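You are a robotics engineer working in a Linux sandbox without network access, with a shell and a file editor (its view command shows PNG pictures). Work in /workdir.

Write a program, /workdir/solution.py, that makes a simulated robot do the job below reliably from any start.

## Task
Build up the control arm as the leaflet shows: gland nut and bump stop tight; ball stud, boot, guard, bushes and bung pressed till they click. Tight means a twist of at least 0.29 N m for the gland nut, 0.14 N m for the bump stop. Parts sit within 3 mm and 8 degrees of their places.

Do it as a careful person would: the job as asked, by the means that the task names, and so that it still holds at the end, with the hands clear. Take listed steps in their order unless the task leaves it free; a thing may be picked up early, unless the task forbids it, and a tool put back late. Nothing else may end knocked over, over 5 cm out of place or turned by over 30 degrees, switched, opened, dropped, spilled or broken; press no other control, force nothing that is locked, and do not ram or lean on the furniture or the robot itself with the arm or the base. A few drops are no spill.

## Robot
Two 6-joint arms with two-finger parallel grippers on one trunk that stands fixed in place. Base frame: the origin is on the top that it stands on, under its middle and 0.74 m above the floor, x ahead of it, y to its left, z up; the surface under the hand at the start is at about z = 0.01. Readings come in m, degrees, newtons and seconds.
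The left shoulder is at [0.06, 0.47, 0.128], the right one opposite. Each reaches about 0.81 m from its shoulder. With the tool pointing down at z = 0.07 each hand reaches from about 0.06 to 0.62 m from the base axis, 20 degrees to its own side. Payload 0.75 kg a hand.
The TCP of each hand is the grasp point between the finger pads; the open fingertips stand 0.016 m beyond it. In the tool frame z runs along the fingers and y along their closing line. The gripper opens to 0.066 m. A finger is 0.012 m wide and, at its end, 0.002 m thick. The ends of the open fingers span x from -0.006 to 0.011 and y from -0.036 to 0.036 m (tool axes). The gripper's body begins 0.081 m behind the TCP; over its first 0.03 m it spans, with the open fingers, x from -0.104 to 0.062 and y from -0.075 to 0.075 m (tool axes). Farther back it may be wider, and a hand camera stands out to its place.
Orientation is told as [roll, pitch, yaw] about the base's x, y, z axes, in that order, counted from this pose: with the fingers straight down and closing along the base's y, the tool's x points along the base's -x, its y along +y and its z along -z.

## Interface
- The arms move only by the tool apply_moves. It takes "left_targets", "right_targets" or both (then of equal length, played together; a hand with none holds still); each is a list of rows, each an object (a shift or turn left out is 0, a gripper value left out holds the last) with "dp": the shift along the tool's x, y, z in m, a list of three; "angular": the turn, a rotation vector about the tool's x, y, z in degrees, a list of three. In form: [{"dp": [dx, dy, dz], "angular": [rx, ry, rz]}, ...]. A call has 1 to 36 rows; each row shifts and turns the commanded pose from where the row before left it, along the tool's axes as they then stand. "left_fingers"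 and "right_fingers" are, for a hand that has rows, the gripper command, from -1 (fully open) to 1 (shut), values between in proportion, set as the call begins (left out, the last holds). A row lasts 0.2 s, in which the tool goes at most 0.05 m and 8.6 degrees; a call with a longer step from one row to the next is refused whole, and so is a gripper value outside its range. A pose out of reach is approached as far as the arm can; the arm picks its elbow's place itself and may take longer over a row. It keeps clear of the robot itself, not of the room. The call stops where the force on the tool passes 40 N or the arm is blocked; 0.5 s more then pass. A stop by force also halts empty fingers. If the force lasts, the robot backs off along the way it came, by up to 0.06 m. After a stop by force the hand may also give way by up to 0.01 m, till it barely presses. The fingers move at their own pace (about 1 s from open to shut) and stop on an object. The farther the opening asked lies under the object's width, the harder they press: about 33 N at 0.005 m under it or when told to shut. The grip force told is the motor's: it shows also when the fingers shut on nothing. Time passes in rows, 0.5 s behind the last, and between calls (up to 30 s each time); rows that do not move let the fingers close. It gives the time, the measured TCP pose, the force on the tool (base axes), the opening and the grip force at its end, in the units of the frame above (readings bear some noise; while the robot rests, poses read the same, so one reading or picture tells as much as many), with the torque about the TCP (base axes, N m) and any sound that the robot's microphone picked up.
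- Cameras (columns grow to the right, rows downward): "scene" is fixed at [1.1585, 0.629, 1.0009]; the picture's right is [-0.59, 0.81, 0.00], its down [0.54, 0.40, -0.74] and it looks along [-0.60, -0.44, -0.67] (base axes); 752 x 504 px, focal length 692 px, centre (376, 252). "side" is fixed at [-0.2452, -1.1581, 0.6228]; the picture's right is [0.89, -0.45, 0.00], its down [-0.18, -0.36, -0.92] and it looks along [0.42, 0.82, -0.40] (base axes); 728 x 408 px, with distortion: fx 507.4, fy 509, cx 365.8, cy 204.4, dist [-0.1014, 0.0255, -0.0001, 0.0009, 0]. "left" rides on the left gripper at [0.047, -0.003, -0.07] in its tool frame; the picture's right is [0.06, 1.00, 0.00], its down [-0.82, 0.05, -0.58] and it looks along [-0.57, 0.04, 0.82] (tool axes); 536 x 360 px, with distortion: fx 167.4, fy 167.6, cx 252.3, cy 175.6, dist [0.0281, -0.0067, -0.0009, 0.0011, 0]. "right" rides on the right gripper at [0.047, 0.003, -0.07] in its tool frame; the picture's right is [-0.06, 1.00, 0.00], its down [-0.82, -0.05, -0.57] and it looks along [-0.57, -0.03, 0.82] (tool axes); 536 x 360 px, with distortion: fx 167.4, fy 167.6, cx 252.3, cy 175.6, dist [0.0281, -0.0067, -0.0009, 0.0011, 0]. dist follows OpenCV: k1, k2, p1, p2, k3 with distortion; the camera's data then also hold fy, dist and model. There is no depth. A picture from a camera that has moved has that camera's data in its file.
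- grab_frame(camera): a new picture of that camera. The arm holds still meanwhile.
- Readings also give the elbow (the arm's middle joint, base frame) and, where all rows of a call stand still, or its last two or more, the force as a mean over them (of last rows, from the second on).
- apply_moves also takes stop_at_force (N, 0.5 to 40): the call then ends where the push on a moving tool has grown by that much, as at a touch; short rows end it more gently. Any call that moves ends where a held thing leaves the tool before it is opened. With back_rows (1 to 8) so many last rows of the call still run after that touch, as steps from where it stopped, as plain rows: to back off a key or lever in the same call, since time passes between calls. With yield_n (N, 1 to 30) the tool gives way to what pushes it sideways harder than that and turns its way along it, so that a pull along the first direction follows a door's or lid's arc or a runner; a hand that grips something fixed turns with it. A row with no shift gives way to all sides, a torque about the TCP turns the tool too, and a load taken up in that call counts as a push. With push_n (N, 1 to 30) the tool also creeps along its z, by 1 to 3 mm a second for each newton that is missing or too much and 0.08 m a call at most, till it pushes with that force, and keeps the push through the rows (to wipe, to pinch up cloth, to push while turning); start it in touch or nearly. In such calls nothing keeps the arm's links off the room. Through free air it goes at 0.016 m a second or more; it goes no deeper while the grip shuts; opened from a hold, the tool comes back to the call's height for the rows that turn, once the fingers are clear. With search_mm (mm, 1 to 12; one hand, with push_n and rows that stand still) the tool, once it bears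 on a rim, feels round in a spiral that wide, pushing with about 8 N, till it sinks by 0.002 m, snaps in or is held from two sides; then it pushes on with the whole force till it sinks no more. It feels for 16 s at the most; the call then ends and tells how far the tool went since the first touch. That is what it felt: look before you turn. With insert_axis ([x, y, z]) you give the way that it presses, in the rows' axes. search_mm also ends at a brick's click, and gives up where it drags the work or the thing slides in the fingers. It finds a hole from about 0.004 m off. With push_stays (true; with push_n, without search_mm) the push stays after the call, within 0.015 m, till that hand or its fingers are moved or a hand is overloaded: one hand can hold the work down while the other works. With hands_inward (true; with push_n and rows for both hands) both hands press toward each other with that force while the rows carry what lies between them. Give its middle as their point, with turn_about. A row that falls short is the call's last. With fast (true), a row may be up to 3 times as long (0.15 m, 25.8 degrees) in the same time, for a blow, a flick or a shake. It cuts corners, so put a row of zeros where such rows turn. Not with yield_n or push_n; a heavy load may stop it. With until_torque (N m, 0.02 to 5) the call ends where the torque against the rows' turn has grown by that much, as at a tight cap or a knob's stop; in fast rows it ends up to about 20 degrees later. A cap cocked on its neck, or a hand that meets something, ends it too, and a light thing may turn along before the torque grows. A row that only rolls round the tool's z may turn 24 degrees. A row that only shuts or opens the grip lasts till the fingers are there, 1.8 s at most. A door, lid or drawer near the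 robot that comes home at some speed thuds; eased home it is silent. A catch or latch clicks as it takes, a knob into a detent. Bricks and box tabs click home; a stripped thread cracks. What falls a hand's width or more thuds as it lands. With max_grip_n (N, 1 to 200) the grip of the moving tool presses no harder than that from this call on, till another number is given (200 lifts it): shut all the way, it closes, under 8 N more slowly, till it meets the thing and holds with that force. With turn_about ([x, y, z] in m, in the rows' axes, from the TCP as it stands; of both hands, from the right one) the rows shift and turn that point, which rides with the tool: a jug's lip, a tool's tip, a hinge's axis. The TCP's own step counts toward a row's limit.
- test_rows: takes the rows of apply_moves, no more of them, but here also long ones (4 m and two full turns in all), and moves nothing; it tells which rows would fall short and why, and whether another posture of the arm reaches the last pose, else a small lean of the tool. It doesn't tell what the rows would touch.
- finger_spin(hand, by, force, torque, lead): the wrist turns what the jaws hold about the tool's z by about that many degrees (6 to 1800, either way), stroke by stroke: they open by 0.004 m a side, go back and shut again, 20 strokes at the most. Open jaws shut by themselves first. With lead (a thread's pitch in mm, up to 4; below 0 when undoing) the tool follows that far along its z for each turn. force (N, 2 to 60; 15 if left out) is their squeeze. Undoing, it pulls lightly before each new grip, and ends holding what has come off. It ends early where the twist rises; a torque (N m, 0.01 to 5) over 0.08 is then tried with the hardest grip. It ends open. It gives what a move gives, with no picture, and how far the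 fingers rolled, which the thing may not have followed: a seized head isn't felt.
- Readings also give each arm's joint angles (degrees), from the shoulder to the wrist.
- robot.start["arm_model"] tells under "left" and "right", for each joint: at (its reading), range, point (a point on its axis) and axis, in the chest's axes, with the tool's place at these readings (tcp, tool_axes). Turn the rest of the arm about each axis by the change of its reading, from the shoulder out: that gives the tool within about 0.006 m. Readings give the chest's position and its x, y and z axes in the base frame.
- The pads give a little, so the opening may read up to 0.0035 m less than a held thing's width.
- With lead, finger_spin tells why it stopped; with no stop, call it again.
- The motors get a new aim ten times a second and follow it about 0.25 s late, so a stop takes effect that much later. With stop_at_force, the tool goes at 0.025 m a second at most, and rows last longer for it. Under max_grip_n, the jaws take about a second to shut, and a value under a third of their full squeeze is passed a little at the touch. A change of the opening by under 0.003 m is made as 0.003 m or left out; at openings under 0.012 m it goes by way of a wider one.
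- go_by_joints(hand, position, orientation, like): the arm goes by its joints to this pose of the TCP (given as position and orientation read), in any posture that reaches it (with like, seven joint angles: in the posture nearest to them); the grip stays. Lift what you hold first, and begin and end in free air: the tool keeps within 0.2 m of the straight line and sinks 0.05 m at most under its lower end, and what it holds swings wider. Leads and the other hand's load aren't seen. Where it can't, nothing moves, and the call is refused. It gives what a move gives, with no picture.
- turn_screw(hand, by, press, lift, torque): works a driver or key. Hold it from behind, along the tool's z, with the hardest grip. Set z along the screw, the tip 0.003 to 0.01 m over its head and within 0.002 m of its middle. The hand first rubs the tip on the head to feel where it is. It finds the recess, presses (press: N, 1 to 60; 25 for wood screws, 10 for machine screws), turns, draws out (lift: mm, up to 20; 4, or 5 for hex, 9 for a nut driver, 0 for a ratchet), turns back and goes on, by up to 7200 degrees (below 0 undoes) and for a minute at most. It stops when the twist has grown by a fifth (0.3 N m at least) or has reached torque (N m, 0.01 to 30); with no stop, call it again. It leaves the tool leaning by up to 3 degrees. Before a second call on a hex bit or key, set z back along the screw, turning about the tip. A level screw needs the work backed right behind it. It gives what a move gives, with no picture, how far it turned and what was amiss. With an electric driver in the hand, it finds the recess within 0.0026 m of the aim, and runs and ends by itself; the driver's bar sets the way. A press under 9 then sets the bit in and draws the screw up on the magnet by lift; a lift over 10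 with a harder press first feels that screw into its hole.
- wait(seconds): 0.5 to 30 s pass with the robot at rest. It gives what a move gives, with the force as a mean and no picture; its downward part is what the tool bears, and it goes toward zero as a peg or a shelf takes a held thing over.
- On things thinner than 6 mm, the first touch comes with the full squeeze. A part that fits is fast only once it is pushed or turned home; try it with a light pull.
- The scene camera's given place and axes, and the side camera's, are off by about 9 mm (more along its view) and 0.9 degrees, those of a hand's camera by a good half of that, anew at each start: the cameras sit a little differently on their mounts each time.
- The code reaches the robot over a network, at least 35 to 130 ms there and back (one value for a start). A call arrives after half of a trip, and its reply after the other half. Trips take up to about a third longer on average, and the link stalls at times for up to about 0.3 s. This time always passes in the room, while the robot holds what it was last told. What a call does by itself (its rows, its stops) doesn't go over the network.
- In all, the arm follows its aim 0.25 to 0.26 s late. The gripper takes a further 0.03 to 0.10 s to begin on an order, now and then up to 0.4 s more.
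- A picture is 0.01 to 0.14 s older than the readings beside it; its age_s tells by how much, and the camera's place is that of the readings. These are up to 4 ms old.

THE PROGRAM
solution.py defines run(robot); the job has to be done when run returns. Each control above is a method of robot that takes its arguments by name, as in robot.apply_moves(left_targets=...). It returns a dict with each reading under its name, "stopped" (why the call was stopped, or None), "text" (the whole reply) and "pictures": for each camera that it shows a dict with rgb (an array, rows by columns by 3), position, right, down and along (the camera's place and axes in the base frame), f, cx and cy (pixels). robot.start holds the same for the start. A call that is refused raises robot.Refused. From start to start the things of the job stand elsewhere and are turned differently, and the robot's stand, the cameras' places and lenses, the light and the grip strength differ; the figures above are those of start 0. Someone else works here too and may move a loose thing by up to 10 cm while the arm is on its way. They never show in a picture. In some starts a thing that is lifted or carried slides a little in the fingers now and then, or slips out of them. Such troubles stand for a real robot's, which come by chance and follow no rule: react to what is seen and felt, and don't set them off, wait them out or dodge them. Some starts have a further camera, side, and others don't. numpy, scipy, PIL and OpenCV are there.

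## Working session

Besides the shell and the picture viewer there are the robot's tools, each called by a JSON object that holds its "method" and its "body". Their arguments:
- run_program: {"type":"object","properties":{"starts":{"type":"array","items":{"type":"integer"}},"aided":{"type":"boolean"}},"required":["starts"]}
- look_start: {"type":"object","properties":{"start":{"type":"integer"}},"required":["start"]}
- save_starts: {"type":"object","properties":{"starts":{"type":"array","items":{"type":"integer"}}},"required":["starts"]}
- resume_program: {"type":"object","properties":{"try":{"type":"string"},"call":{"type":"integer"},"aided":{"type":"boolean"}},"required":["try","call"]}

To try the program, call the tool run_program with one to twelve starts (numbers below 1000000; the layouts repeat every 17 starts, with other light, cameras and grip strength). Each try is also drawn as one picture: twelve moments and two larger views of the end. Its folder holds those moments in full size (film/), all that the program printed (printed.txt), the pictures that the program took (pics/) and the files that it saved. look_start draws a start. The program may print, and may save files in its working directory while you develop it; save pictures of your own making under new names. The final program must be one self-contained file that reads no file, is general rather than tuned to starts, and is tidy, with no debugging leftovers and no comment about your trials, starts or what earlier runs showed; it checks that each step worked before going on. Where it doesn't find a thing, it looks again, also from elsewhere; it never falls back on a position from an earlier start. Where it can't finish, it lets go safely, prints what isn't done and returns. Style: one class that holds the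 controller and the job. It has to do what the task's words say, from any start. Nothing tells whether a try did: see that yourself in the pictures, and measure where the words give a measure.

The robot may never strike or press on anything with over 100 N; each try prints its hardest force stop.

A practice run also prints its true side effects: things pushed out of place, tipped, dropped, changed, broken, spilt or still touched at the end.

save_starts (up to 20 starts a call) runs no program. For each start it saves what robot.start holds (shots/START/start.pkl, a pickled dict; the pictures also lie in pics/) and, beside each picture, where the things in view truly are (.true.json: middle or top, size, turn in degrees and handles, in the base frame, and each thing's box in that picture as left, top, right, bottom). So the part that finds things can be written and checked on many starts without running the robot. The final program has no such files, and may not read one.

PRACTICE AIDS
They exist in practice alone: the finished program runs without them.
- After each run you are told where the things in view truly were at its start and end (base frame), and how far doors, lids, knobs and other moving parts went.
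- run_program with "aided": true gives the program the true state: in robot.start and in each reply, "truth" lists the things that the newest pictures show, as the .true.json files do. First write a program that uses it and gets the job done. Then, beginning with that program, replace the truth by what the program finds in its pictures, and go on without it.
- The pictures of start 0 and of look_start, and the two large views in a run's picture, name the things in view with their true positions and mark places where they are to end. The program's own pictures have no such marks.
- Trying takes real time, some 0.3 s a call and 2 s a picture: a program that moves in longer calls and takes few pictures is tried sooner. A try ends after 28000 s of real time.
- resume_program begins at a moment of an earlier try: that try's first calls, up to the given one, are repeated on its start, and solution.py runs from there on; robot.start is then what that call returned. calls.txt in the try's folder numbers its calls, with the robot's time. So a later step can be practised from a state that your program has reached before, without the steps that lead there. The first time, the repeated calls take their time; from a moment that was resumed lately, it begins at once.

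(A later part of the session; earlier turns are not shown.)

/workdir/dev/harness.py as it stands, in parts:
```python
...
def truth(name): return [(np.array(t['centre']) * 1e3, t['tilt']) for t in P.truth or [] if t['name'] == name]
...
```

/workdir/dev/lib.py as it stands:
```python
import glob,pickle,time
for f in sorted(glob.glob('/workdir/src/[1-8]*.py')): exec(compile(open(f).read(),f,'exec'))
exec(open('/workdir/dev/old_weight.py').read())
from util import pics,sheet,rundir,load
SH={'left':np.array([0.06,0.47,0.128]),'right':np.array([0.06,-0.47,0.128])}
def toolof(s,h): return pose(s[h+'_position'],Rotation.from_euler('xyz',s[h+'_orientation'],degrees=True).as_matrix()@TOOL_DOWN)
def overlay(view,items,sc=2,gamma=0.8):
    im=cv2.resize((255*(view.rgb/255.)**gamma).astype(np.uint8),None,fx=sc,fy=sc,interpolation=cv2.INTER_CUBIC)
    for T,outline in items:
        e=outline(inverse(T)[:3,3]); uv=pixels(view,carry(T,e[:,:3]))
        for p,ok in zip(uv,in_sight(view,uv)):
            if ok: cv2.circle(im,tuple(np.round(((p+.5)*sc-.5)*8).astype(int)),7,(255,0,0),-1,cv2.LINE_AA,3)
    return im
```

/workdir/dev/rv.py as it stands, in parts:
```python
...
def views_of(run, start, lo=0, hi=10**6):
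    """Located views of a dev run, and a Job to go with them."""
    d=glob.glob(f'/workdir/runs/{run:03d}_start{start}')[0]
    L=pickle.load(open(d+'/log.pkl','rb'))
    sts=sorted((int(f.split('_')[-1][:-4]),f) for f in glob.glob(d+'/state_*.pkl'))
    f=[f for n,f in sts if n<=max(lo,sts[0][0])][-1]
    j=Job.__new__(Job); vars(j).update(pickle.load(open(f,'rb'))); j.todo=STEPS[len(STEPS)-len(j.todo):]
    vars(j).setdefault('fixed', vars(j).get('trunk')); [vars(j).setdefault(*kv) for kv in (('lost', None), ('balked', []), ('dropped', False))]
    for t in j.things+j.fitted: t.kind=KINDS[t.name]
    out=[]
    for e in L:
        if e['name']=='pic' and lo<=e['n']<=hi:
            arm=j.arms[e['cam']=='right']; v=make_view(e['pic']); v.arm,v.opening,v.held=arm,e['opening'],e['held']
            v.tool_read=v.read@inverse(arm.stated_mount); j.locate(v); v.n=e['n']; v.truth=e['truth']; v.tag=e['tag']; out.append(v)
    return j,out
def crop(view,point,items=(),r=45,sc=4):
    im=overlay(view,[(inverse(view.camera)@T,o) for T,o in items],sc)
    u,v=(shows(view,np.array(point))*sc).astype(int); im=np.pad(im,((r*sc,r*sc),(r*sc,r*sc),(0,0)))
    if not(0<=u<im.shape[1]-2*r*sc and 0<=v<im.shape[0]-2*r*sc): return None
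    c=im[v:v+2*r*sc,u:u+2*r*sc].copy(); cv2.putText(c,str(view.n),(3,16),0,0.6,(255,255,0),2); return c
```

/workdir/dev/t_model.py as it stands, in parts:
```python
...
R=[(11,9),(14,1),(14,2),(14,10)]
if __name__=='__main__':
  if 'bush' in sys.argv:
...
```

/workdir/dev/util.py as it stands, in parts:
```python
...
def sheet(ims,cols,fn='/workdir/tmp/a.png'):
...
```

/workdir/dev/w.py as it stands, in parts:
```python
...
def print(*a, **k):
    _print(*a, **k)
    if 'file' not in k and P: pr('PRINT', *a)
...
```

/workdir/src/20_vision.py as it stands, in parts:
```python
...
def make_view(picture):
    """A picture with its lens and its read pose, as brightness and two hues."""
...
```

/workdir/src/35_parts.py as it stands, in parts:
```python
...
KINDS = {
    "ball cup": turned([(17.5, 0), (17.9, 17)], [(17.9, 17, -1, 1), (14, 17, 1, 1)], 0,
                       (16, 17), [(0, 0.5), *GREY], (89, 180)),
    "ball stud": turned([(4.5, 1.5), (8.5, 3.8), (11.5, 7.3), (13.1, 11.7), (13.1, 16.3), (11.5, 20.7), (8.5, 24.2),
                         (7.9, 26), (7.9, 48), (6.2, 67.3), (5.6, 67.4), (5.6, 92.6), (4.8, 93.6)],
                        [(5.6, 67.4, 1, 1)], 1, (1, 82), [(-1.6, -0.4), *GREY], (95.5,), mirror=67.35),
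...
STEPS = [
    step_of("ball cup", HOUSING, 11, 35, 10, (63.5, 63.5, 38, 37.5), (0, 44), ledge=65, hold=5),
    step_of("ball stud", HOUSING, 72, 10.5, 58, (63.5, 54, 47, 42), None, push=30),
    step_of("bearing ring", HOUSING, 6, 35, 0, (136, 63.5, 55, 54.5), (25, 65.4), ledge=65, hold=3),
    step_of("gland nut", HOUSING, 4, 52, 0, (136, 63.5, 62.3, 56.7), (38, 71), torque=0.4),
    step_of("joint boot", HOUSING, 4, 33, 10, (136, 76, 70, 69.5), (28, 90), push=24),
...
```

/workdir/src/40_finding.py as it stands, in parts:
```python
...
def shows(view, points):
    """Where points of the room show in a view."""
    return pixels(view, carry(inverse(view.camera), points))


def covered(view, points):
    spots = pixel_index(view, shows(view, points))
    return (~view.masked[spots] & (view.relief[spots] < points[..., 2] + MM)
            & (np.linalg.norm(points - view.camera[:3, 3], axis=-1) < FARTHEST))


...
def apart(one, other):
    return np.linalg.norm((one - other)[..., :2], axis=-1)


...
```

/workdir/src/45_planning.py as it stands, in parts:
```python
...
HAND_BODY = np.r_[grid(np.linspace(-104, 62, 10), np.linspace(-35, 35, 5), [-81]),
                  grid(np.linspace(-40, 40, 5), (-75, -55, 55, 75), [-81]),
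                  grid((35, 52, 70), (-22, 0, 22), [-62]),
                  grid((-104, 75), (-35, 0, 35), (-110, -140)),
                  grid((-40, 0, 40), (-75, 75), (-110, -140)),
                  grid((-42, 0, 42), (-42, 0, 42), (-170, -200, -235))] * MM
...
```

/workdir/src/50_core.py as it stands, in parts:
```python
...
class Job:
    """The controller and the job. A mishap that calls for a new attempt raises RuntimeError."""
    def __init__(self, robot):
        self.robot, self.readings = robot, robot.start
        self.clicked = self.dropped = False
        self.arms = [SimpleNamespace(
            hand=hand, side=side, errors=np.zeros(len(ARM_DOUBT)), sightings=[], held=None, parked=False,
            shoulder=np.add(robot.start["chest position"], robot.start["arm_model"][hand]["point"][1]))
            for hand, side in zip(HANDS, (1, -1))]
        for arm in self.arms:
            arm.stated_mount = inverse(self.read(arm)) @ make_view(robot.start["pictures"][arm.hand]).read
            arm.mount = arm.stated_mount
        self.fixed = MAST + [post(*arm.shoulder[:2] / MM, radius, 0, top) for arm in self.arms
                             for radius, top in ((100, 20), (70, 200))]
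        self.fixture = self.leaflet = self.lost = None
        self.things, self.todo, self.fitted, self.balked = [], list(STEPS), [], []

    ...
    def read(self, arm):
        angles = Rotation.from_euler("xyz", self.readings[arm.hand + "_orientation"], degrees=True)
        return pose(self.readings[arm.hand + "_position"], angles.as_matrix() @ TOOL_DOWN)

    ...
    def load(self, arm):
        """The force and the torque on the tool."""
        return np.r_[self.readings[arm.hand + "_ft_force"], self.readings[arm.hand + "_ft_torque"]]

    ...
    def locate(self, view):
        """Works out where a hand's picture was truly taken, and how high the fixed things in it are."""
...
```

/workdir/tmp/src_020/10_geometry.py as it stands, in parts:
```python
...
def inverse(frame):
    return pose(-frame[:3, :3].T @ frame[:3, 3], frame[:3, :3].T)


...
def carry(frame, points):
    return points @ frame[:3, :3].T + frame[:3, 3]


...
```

```bash
cd /workdir/dev; rm -f ../tmp/a.png; cat > ds.py <<'E'
from rv import *
import os
def dataset(runs):
    """Per run: pictures in which the step's part lies loose, with its truth."""
    out=[]
    for r,st in runs:
        f=f'/workdir/tmp/ds_{r}_{st}.pkl'
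        if not os.path.exists(f):
            L=load((r,st)); keep=[]
            for e in L:
                if e['name']=='pic' and e['held'] is None and e['leaflet'] is not None and 'tour' not in e['tag']:
                    keep.append(dict(run=r,start=st,n=e['n'],cam=e['cam'],pic=e['pic'],opening=e['opening'],step=e['step'],tag=e['tag'],truth=[t for t in e['truth'] or [] if t['name']==STEPS[e['step']].name]))
            pickle.dump(keep,open(f,'wb'))
        out+=pickle.load(open(f,'rb'))
    return out
JOBS={}
def job_for(e):
    d='/workdir/runs/%03d_start%d'%(e['run'],e['start'])
    f=sorted((int(f.split('_')[-1][:-4]),f) for f in glob.glob(d+'/state_*.pkl') if int(f.split('_')[-1][:-4])<e['n'])[-1][1]
    if f not in JOBS:
        j=Job.__new__(Job); vars(j).update(pickle.load(open(f,'rb'))); j.todo=STEPS[len(STEPS)-len(j.todo):]
        for t in j.things+j.fitted: t.kind=KINDS[t.name]
        JOBS[f]=j
    return JOBS[f]
def view_for(e):
    j=job_for(e); arm=j.arms[e['cam']=='right']; v=make_view(e['pic']); v.arm,v.opening,v.held=arm,e['opening'],None
    v.tool_read=v.read@inverse(arm.stated_mount); j.locate(v); v.n=e['n']; return v
D=dataset([(25,s) for s in (1,2,3,4)])
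def gallery(name,count=6,size=190):
    rows=[]
    for lo,hi in ((0,8),(8,170),(170,181)):
        es=[(e,t) for e in D for t in e['truth'] if t['name']==name and lo<=t['tilt']<hi]
        ims=[]; seen=[]
        for e,t in es:
            p=np.array(t['centre']); cam=np.array(e['pic']['position']); key=np.r_[p,cam]
            if any(np.abs(key-k).max()<.02 for k in seen): continue
            seen.append(key); v=view_for(e); d=np.linalg.norm(v.camera[:3,3]-p)
            if not covered(v,p): continue
            k=KINDS[name]; r=int(np.hypot(k.radius,k.height/2)*1.35*167/carry(inverse(v.camera),p)[2])+3
            c=crop(v,p,r=r,sc=1); 
            u,w=shows(v,p).astype(int); im=np.pad((255*(v.rgb/255.)**.9).astype(np.uint8),((r,r),(r,r),(0,0)))[w:w+2*r,u:u+2*r]
            im=cv2.resize(im,(size,size),interpolation=cv2.INTER_CUBIC); cv2.putText(im,'%d:%d t%d'%(e['start'],e['n'],t['tilt']),(2,12),0,.42,(255,0,0),1); ims.append((d,im))
        ims.sort(key=lambda a:a[0]); pick=[ims[int(k)][1] for k in np.linspace(0,len(ims)-1,min(count,len(ims)))] if ims else []
        if pick: rows+=pick+[np.zeros((size,size,3),np.uint8)]*(count-len(pick))
    return rows
if __name__=='__main__':
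    sheet([im for n in sys.argv[1:] for im in gallery(n,8,165)],8)
E
python3 ds.py "ball cup" "bearing ring"; python3 -c "
from ds import *
print(len(D),D[5]['truth'])"
```

```text
728 [{'name': 'ball cup', 'centre': [0.479, 0.424, 0.009], 'size': [0.036, 0.036, 0.017], 'yaw': 148.0, 'tilt': 0, 'foot_top_z': [0.0, 0.017]}]
```

View /workdir/tmp/a.png

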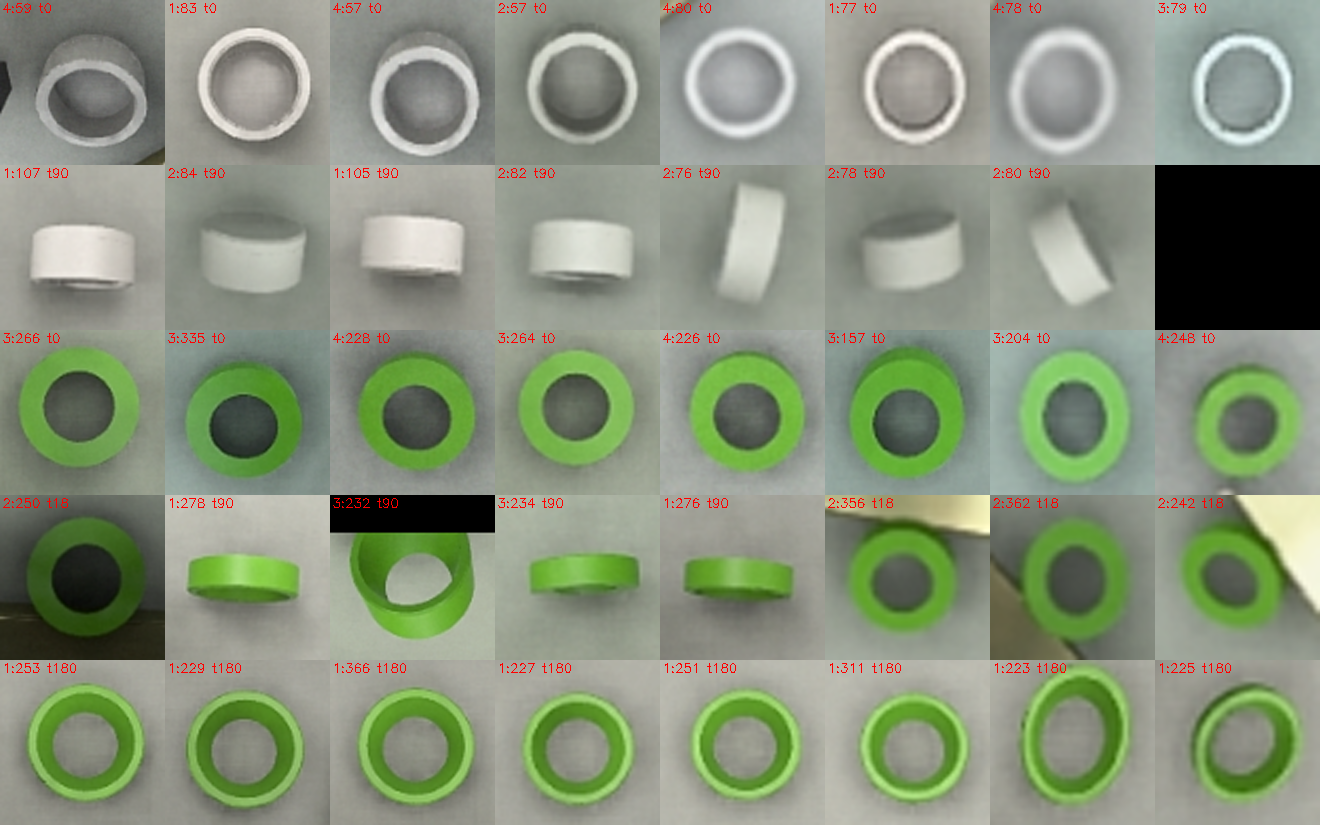

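```bash
cd /workdir/dev; rm -f ../tmp/a.png; python3 ds.py "gland nut" "joint boot" "drain bung"; cp ../tmp/a.png ../tmp/b.png;  python3 - <<'E'
from ds import *
sheet([im for n in ("bush sleeve","stud guard","ball stud","bump stop","large arm bush") for im in gallery(n,8,165)[8:16]],8)
E
```

```text
(no output)
```

View /workdir/tmp/b.png

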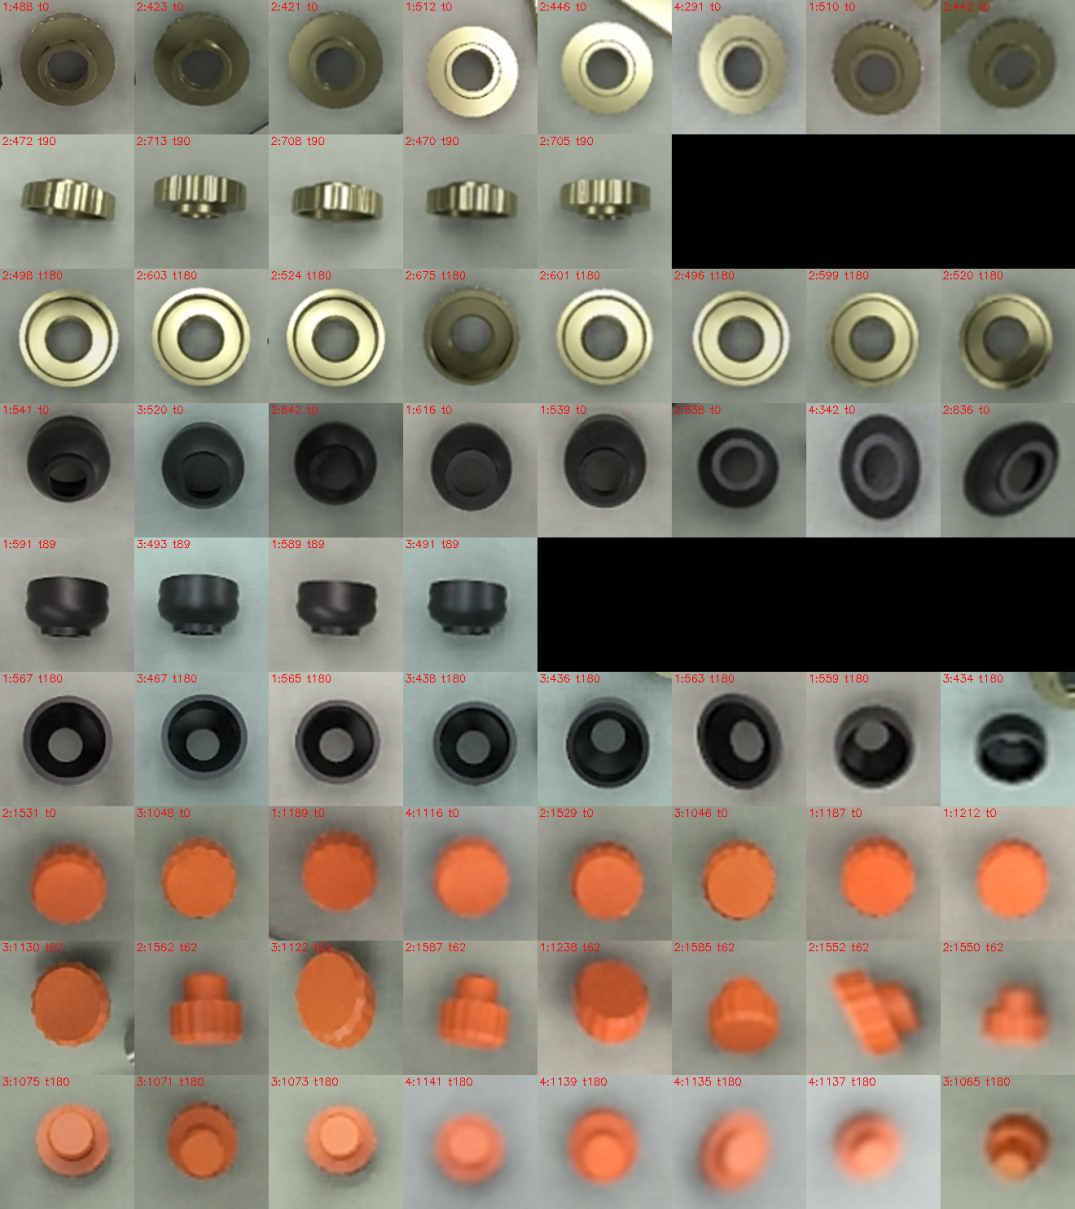

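View /workdir/tmp/a.png

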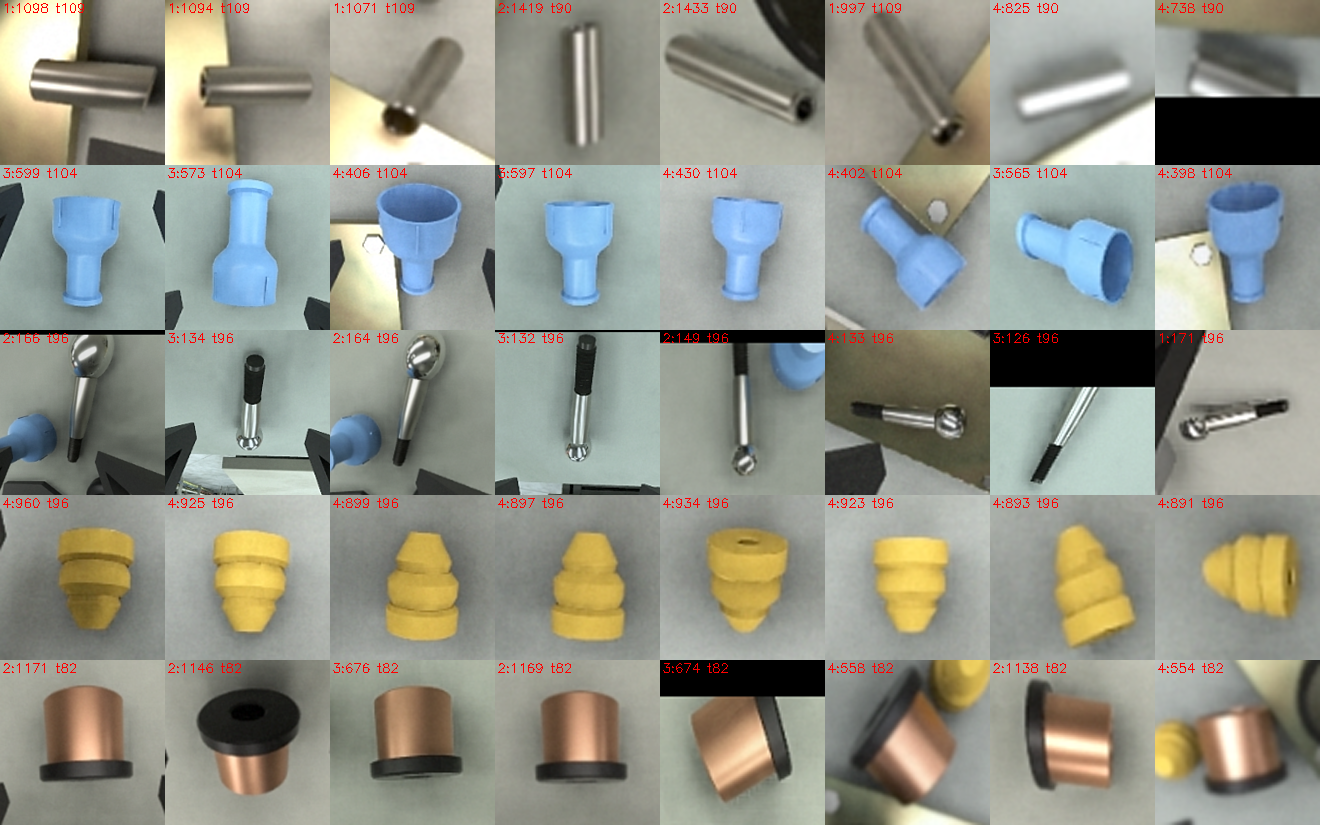

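```bash
cd /workdir/runs; for s in 1 2 3 4; do grep -B2 -E "PRINT (the fingers didn't get|something is|the (left|right) arm)" 025_start$s/out.txt | sed 's/  */ /g; s/approach\///; s/, approached as far as the arm can//' | grep -v "^--" | cut -c1-230 | sed "s/^/$s/"; done | head -44
```

```text
1[292 636s] . l put_down/sink part [340.8 379.3 36.9 -1.1 -0.6] w34.7 F [-1.8, 0.9, 1.2] 
1[293 638s] . l put_down/sink part [341.5 380.2 28.5 -1. -1. ] w34.7 F [-1.4, -0.1, 3.1] {'stopped': "row 4 (left hand): the force on the tool changed by as much as was asked; the
1[293 638s] PRINT something is where it was to be put down
1[1010 1896s] . l pick/sink tip [388.5 4.8 30.4 0.4 -14.8] w41.2 F [2.3, -2.9, 1.7] 
1[1011 1897s] . l pick/sink tip [387.6 3.7 26.3 0.6 -15.3] w41.2 F [0.1, -1.0, 8.0] 
1[1011 1897s] PRINT the fingers didn't get round it
2[158 328s] . l pick/sink tip [205.5 370.4 16.4 12. 25.6] w35.1 F [0.2, -0.9, 2.3] 
2[159 329s] . l pick/sink tip [207. 369.8 10.9 12.5 25.9] w34.5 F [0.5, -1.7, 5.5] {'stopped': "row 2 (left hand): the force on the tool changed by as much as was asked; the
2[159 329s] PRINT the fingers didn't get round it
2[169 349s] . l pick/sink tip [208.1 371.2 17.2 12.1 25.9] w35.1 F [0.4, -0.3, 1.7] 
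2[170 351s] . l pick/sink tip [208.2 370.5 10.9 12.4 26. ] w34.5 F [0.7, -0.9, 3.8] {'stopped': "row 3 (left hand): the force on the tool changed by as much as was asked; the
2[170 351s] PRINT the fingers didn't get round it
2[844 1760s] . l pick/sink tip [155.3 358.8 26.7 0.2 10.1] w57.0 F [0.7, -0.2, 0.8] 
2[845 1761s] . l pick/sink tip [155.5 358.5 25.5 0.1 10.1] w57.0 F [-0.2, -0.5, 1.6] {'left hand out of reach': "row 1 (row 1: the arm would 
2[845 1761s] PRINT the left arm stopped: out of reach
2[867 1789s] . l put_down/sink part [269.7 320.2 34.9 0.3 0. ] w30.0 F [0.2, -1.3, 1.0] 
2[868 1791s] . l put_down/sink part [276.9 317.6 19.9 -1.6 0.8] w30.0 F [5.1, -3.6, 16.1] 
2[868 1791s] PRINT something is where it was to be put down
2[876 1802s] . l put_down/sink part [270.4 319.3 36.6 -0.1 0.3] w29.7 F [0.3, -0.3, 1.6] 
2[877 1804s] . l put_down/sink part [272.9 318.7 25.2 -0.8 0.5] w29.7 F [0.2, -0.1, 4.6] {'stopped': "row 4 (left hand): the force on the tool changed by as much as was asked; the
2[877 1804s] PRINT something is where it was to be put down
3[281 524s] . r put_down/sink part [116.6 -72.8 21.2 49.7 28.5] w34.7 F [0.0, -0.6, 1.3] 
3[282 526s] . r put_down/press part [116.9 -70.8 18.7 49.5 28.8] w34.7 F [-0.5, -1.3, 7.7] {'push_n': 3} {'right hand out of reach': "row 4 (row 4: the arm would
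3[282 526s] PRINT the right arm stopped: out of reach
3[757 1322s] . r pick/sink tip [ 330.4 -312.7 17.6 -37.2 9.9] w65.5 F [-0.4, -0.2, 2.1] 
3[758 1324s] . r pick/sink tip [ 330.2 -312. 13.9 -37.1 9.8] w65.8 F [-1.5, -1.0, 11.1] 
3[758 1324s] PRINT the fingers didn't get round it
4[928 1911s] . l pick/sink tip [110.8 87.6 26.6 -43.5 -2.7] w57.0 F [0.4, -1.4, 1.5] 
4[929 1912s] . l pick/sink tip [111.1 87.4 18.9 -43.6 -2.7] w57.0 F [-1.2, 1.3, 7.1] 
4[929 1912s] PRINT the fingers didn't get round it
```

```bash
cd /workdir/dev; python3 - <<'E'
from rv import *
for st,ns in ((2,(845,159)),(3,(282,758)),(4,(929,))):
    L=load((25,st))
    for k,e in enumerate(L):
        if e['n'] in ns:
            r=e['reply']; h='left' if 'left_targets' in e['args'] else 'right'; T=toolof(r,h)
            tr=[x['truth'] for x in L[:k] if x.get('truth')][-1]
            print(st,e['n'],r[h+'_joint angles'],T[:3,3],'x',T[:3,0],'z',T[:3,2],[v for a,v in r.items() if 'reach' in a],'lowest body',carry(T,HAND_BODY)[:,2].min().round(3),
              [(t['name'],t['centre'],t['tilt']) for t in tr if apart(np.array(t['centre']),T[:3,3])<.13])
E
grep -E "^\[(75[0-8]|92[0-9]) " ../runs/025_start[34]/out.txt | grep -E "close|plan"; W=170 ./lg 25 2 905 935 "close|plan|scan|PRINT| pick"; W=170 ./lg 25 2 240 252 "close|plan|scan|PRINT| pick"
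```

```text
2 159 [64.0, -3.9, 0.0, 145.6, -29.8, 60.6, 54.9] [0.2113 0.3575 0.0256] x [-0.8729  0.4878 -0.0122] z [ 0.2633  0.4497 -0.8535] [] lowest body 0.055 [('ball stud', [0.233, 0.354, 0.01], 96), ('joint boot', [0.149, 0.347, 0.012], 0), ('stud guard', [0.222, 0.411, 0.033], 0)]
2 845 [59.3, -20.2, 0.0, 150.5, -9.1, 58.4, -30.2] [0.161  0.3529 0.0401] x [0.0804 0.9773 0.1959] z [ 0.0421  0.1931 -0.9803] ["row 1 (row 1: the arm would meet the robot's body; short by 0.003 m and 0.0 degrees)"] lowest body 0.098 [('ball stud', [0.233, 0.354, 0.01], 96), ('joint boot', [0.157, 0.356, 0.012], 0), ('stud guard', [0.223, 0.413, 0.033], 0)]
3 282 [104.8, 19.3, 0.0, 126.5, -77.3, 51.3, 132.2] [ 0.1134 -0.0773  0.0207] x [-0.4955 -0.3653 -0.788 ] z [ 0.6826  0.3972 -0.6134] ["row 4 (row 4: the arm would meet the robot's body; short by 0.0 m and 0.0 degrees)"] lowest body 0.002 [('bearing ring', [0.121, -0.067, 0.102], 91), ('bump stop', [0.087, -0.175, 0.02], 0)]
3 758 [16.1, 28.7, 0.0, 100.7, 20.7, 88.3, 20.6] [ 0.3425 -0.315   0.024 ] x [-0.7304  0.1433  0.6678] z [-0.644   0.1815 -0.7432] [] lowest body 0.013 [('bush sleeve', [0.305, -0.403, 0.024], 0), ('bush sleeve', [0.329, -0.366, 0.009], 90), ('small arm bush', [0.332, -0.313, 0.022], 180)]
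4 929 [59.8, 30.2, 0.0, 101.8, 47.3, 77.3, 45.4] [0.1218 0.0787 0.0291] x [-0.6319 -0.1023  0.7683] z [-0.759  -0.1194 -0.6401] [] lowest body 0.001 [('ball cup', [0.197, -0.012, 0.009], 0), ('bump stop', [0.118, 0.087, 0.016], 96)]
../runs/025_start3/out.txt:[753 1318s] close sbush(0.333,-0.313,tilt180,z44)0.67 lift 1.2 [([0.332, -0.313, 0.022], 180)]
../runs/025_start3/out.txt:[929 1584s] plan bsleeve(0.134,0.620,tilt90,z9)0.61 left move cost 55.8 lean 90 q [ 66. -22. 155.   0.  46.  50.]
../runs/025_start4/out.txt:[920 1895s] plan bstop(0.120,0.090,tilt90,z17)0.50 left move cost 30.2 lean 48 q [-63.  28. 101. -38.  77. -45.]
../runs/025_start4/out.txt:[925 1908s] close bstop(0.121,0.088,tilt98,z18)0.89 lift -0.1 [([0.118, 0.087, 0.016], 96)]
[910 1846s] PRINT it slipped out of the fingers
[918 1858s] scan + nnest(0.364,0.323)0.86 -
[926 1901s] scan + nnest(0.367,0.321)0.87 -
[246 502s] scan + jboot(0.148,0.347)0.94 bring(0.198,0.151)0.92 sguard(0.222,0.414)0.86 nnest(0.363,0.322)0.76 -
[246 502s] plan bring(0.198,0.151)0.92 left fit cost 2.2 lean 0 q [-66. 11. 118. 0. 51. -66.]
[248 515s] scan + bring(0.199,0.152)0.48 -
[249 518s] . l pick tip [198.8 151.7 20.2 0.1 0.1] w65.4 F [-0.1, -0.1, 1.3] 
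[250 518s] close bring(0.200,0.151)0.32 lift 0.3 [([0.199, 0.151, 0.01], 18)]
[250 518s] PRINT it is no longer there
```

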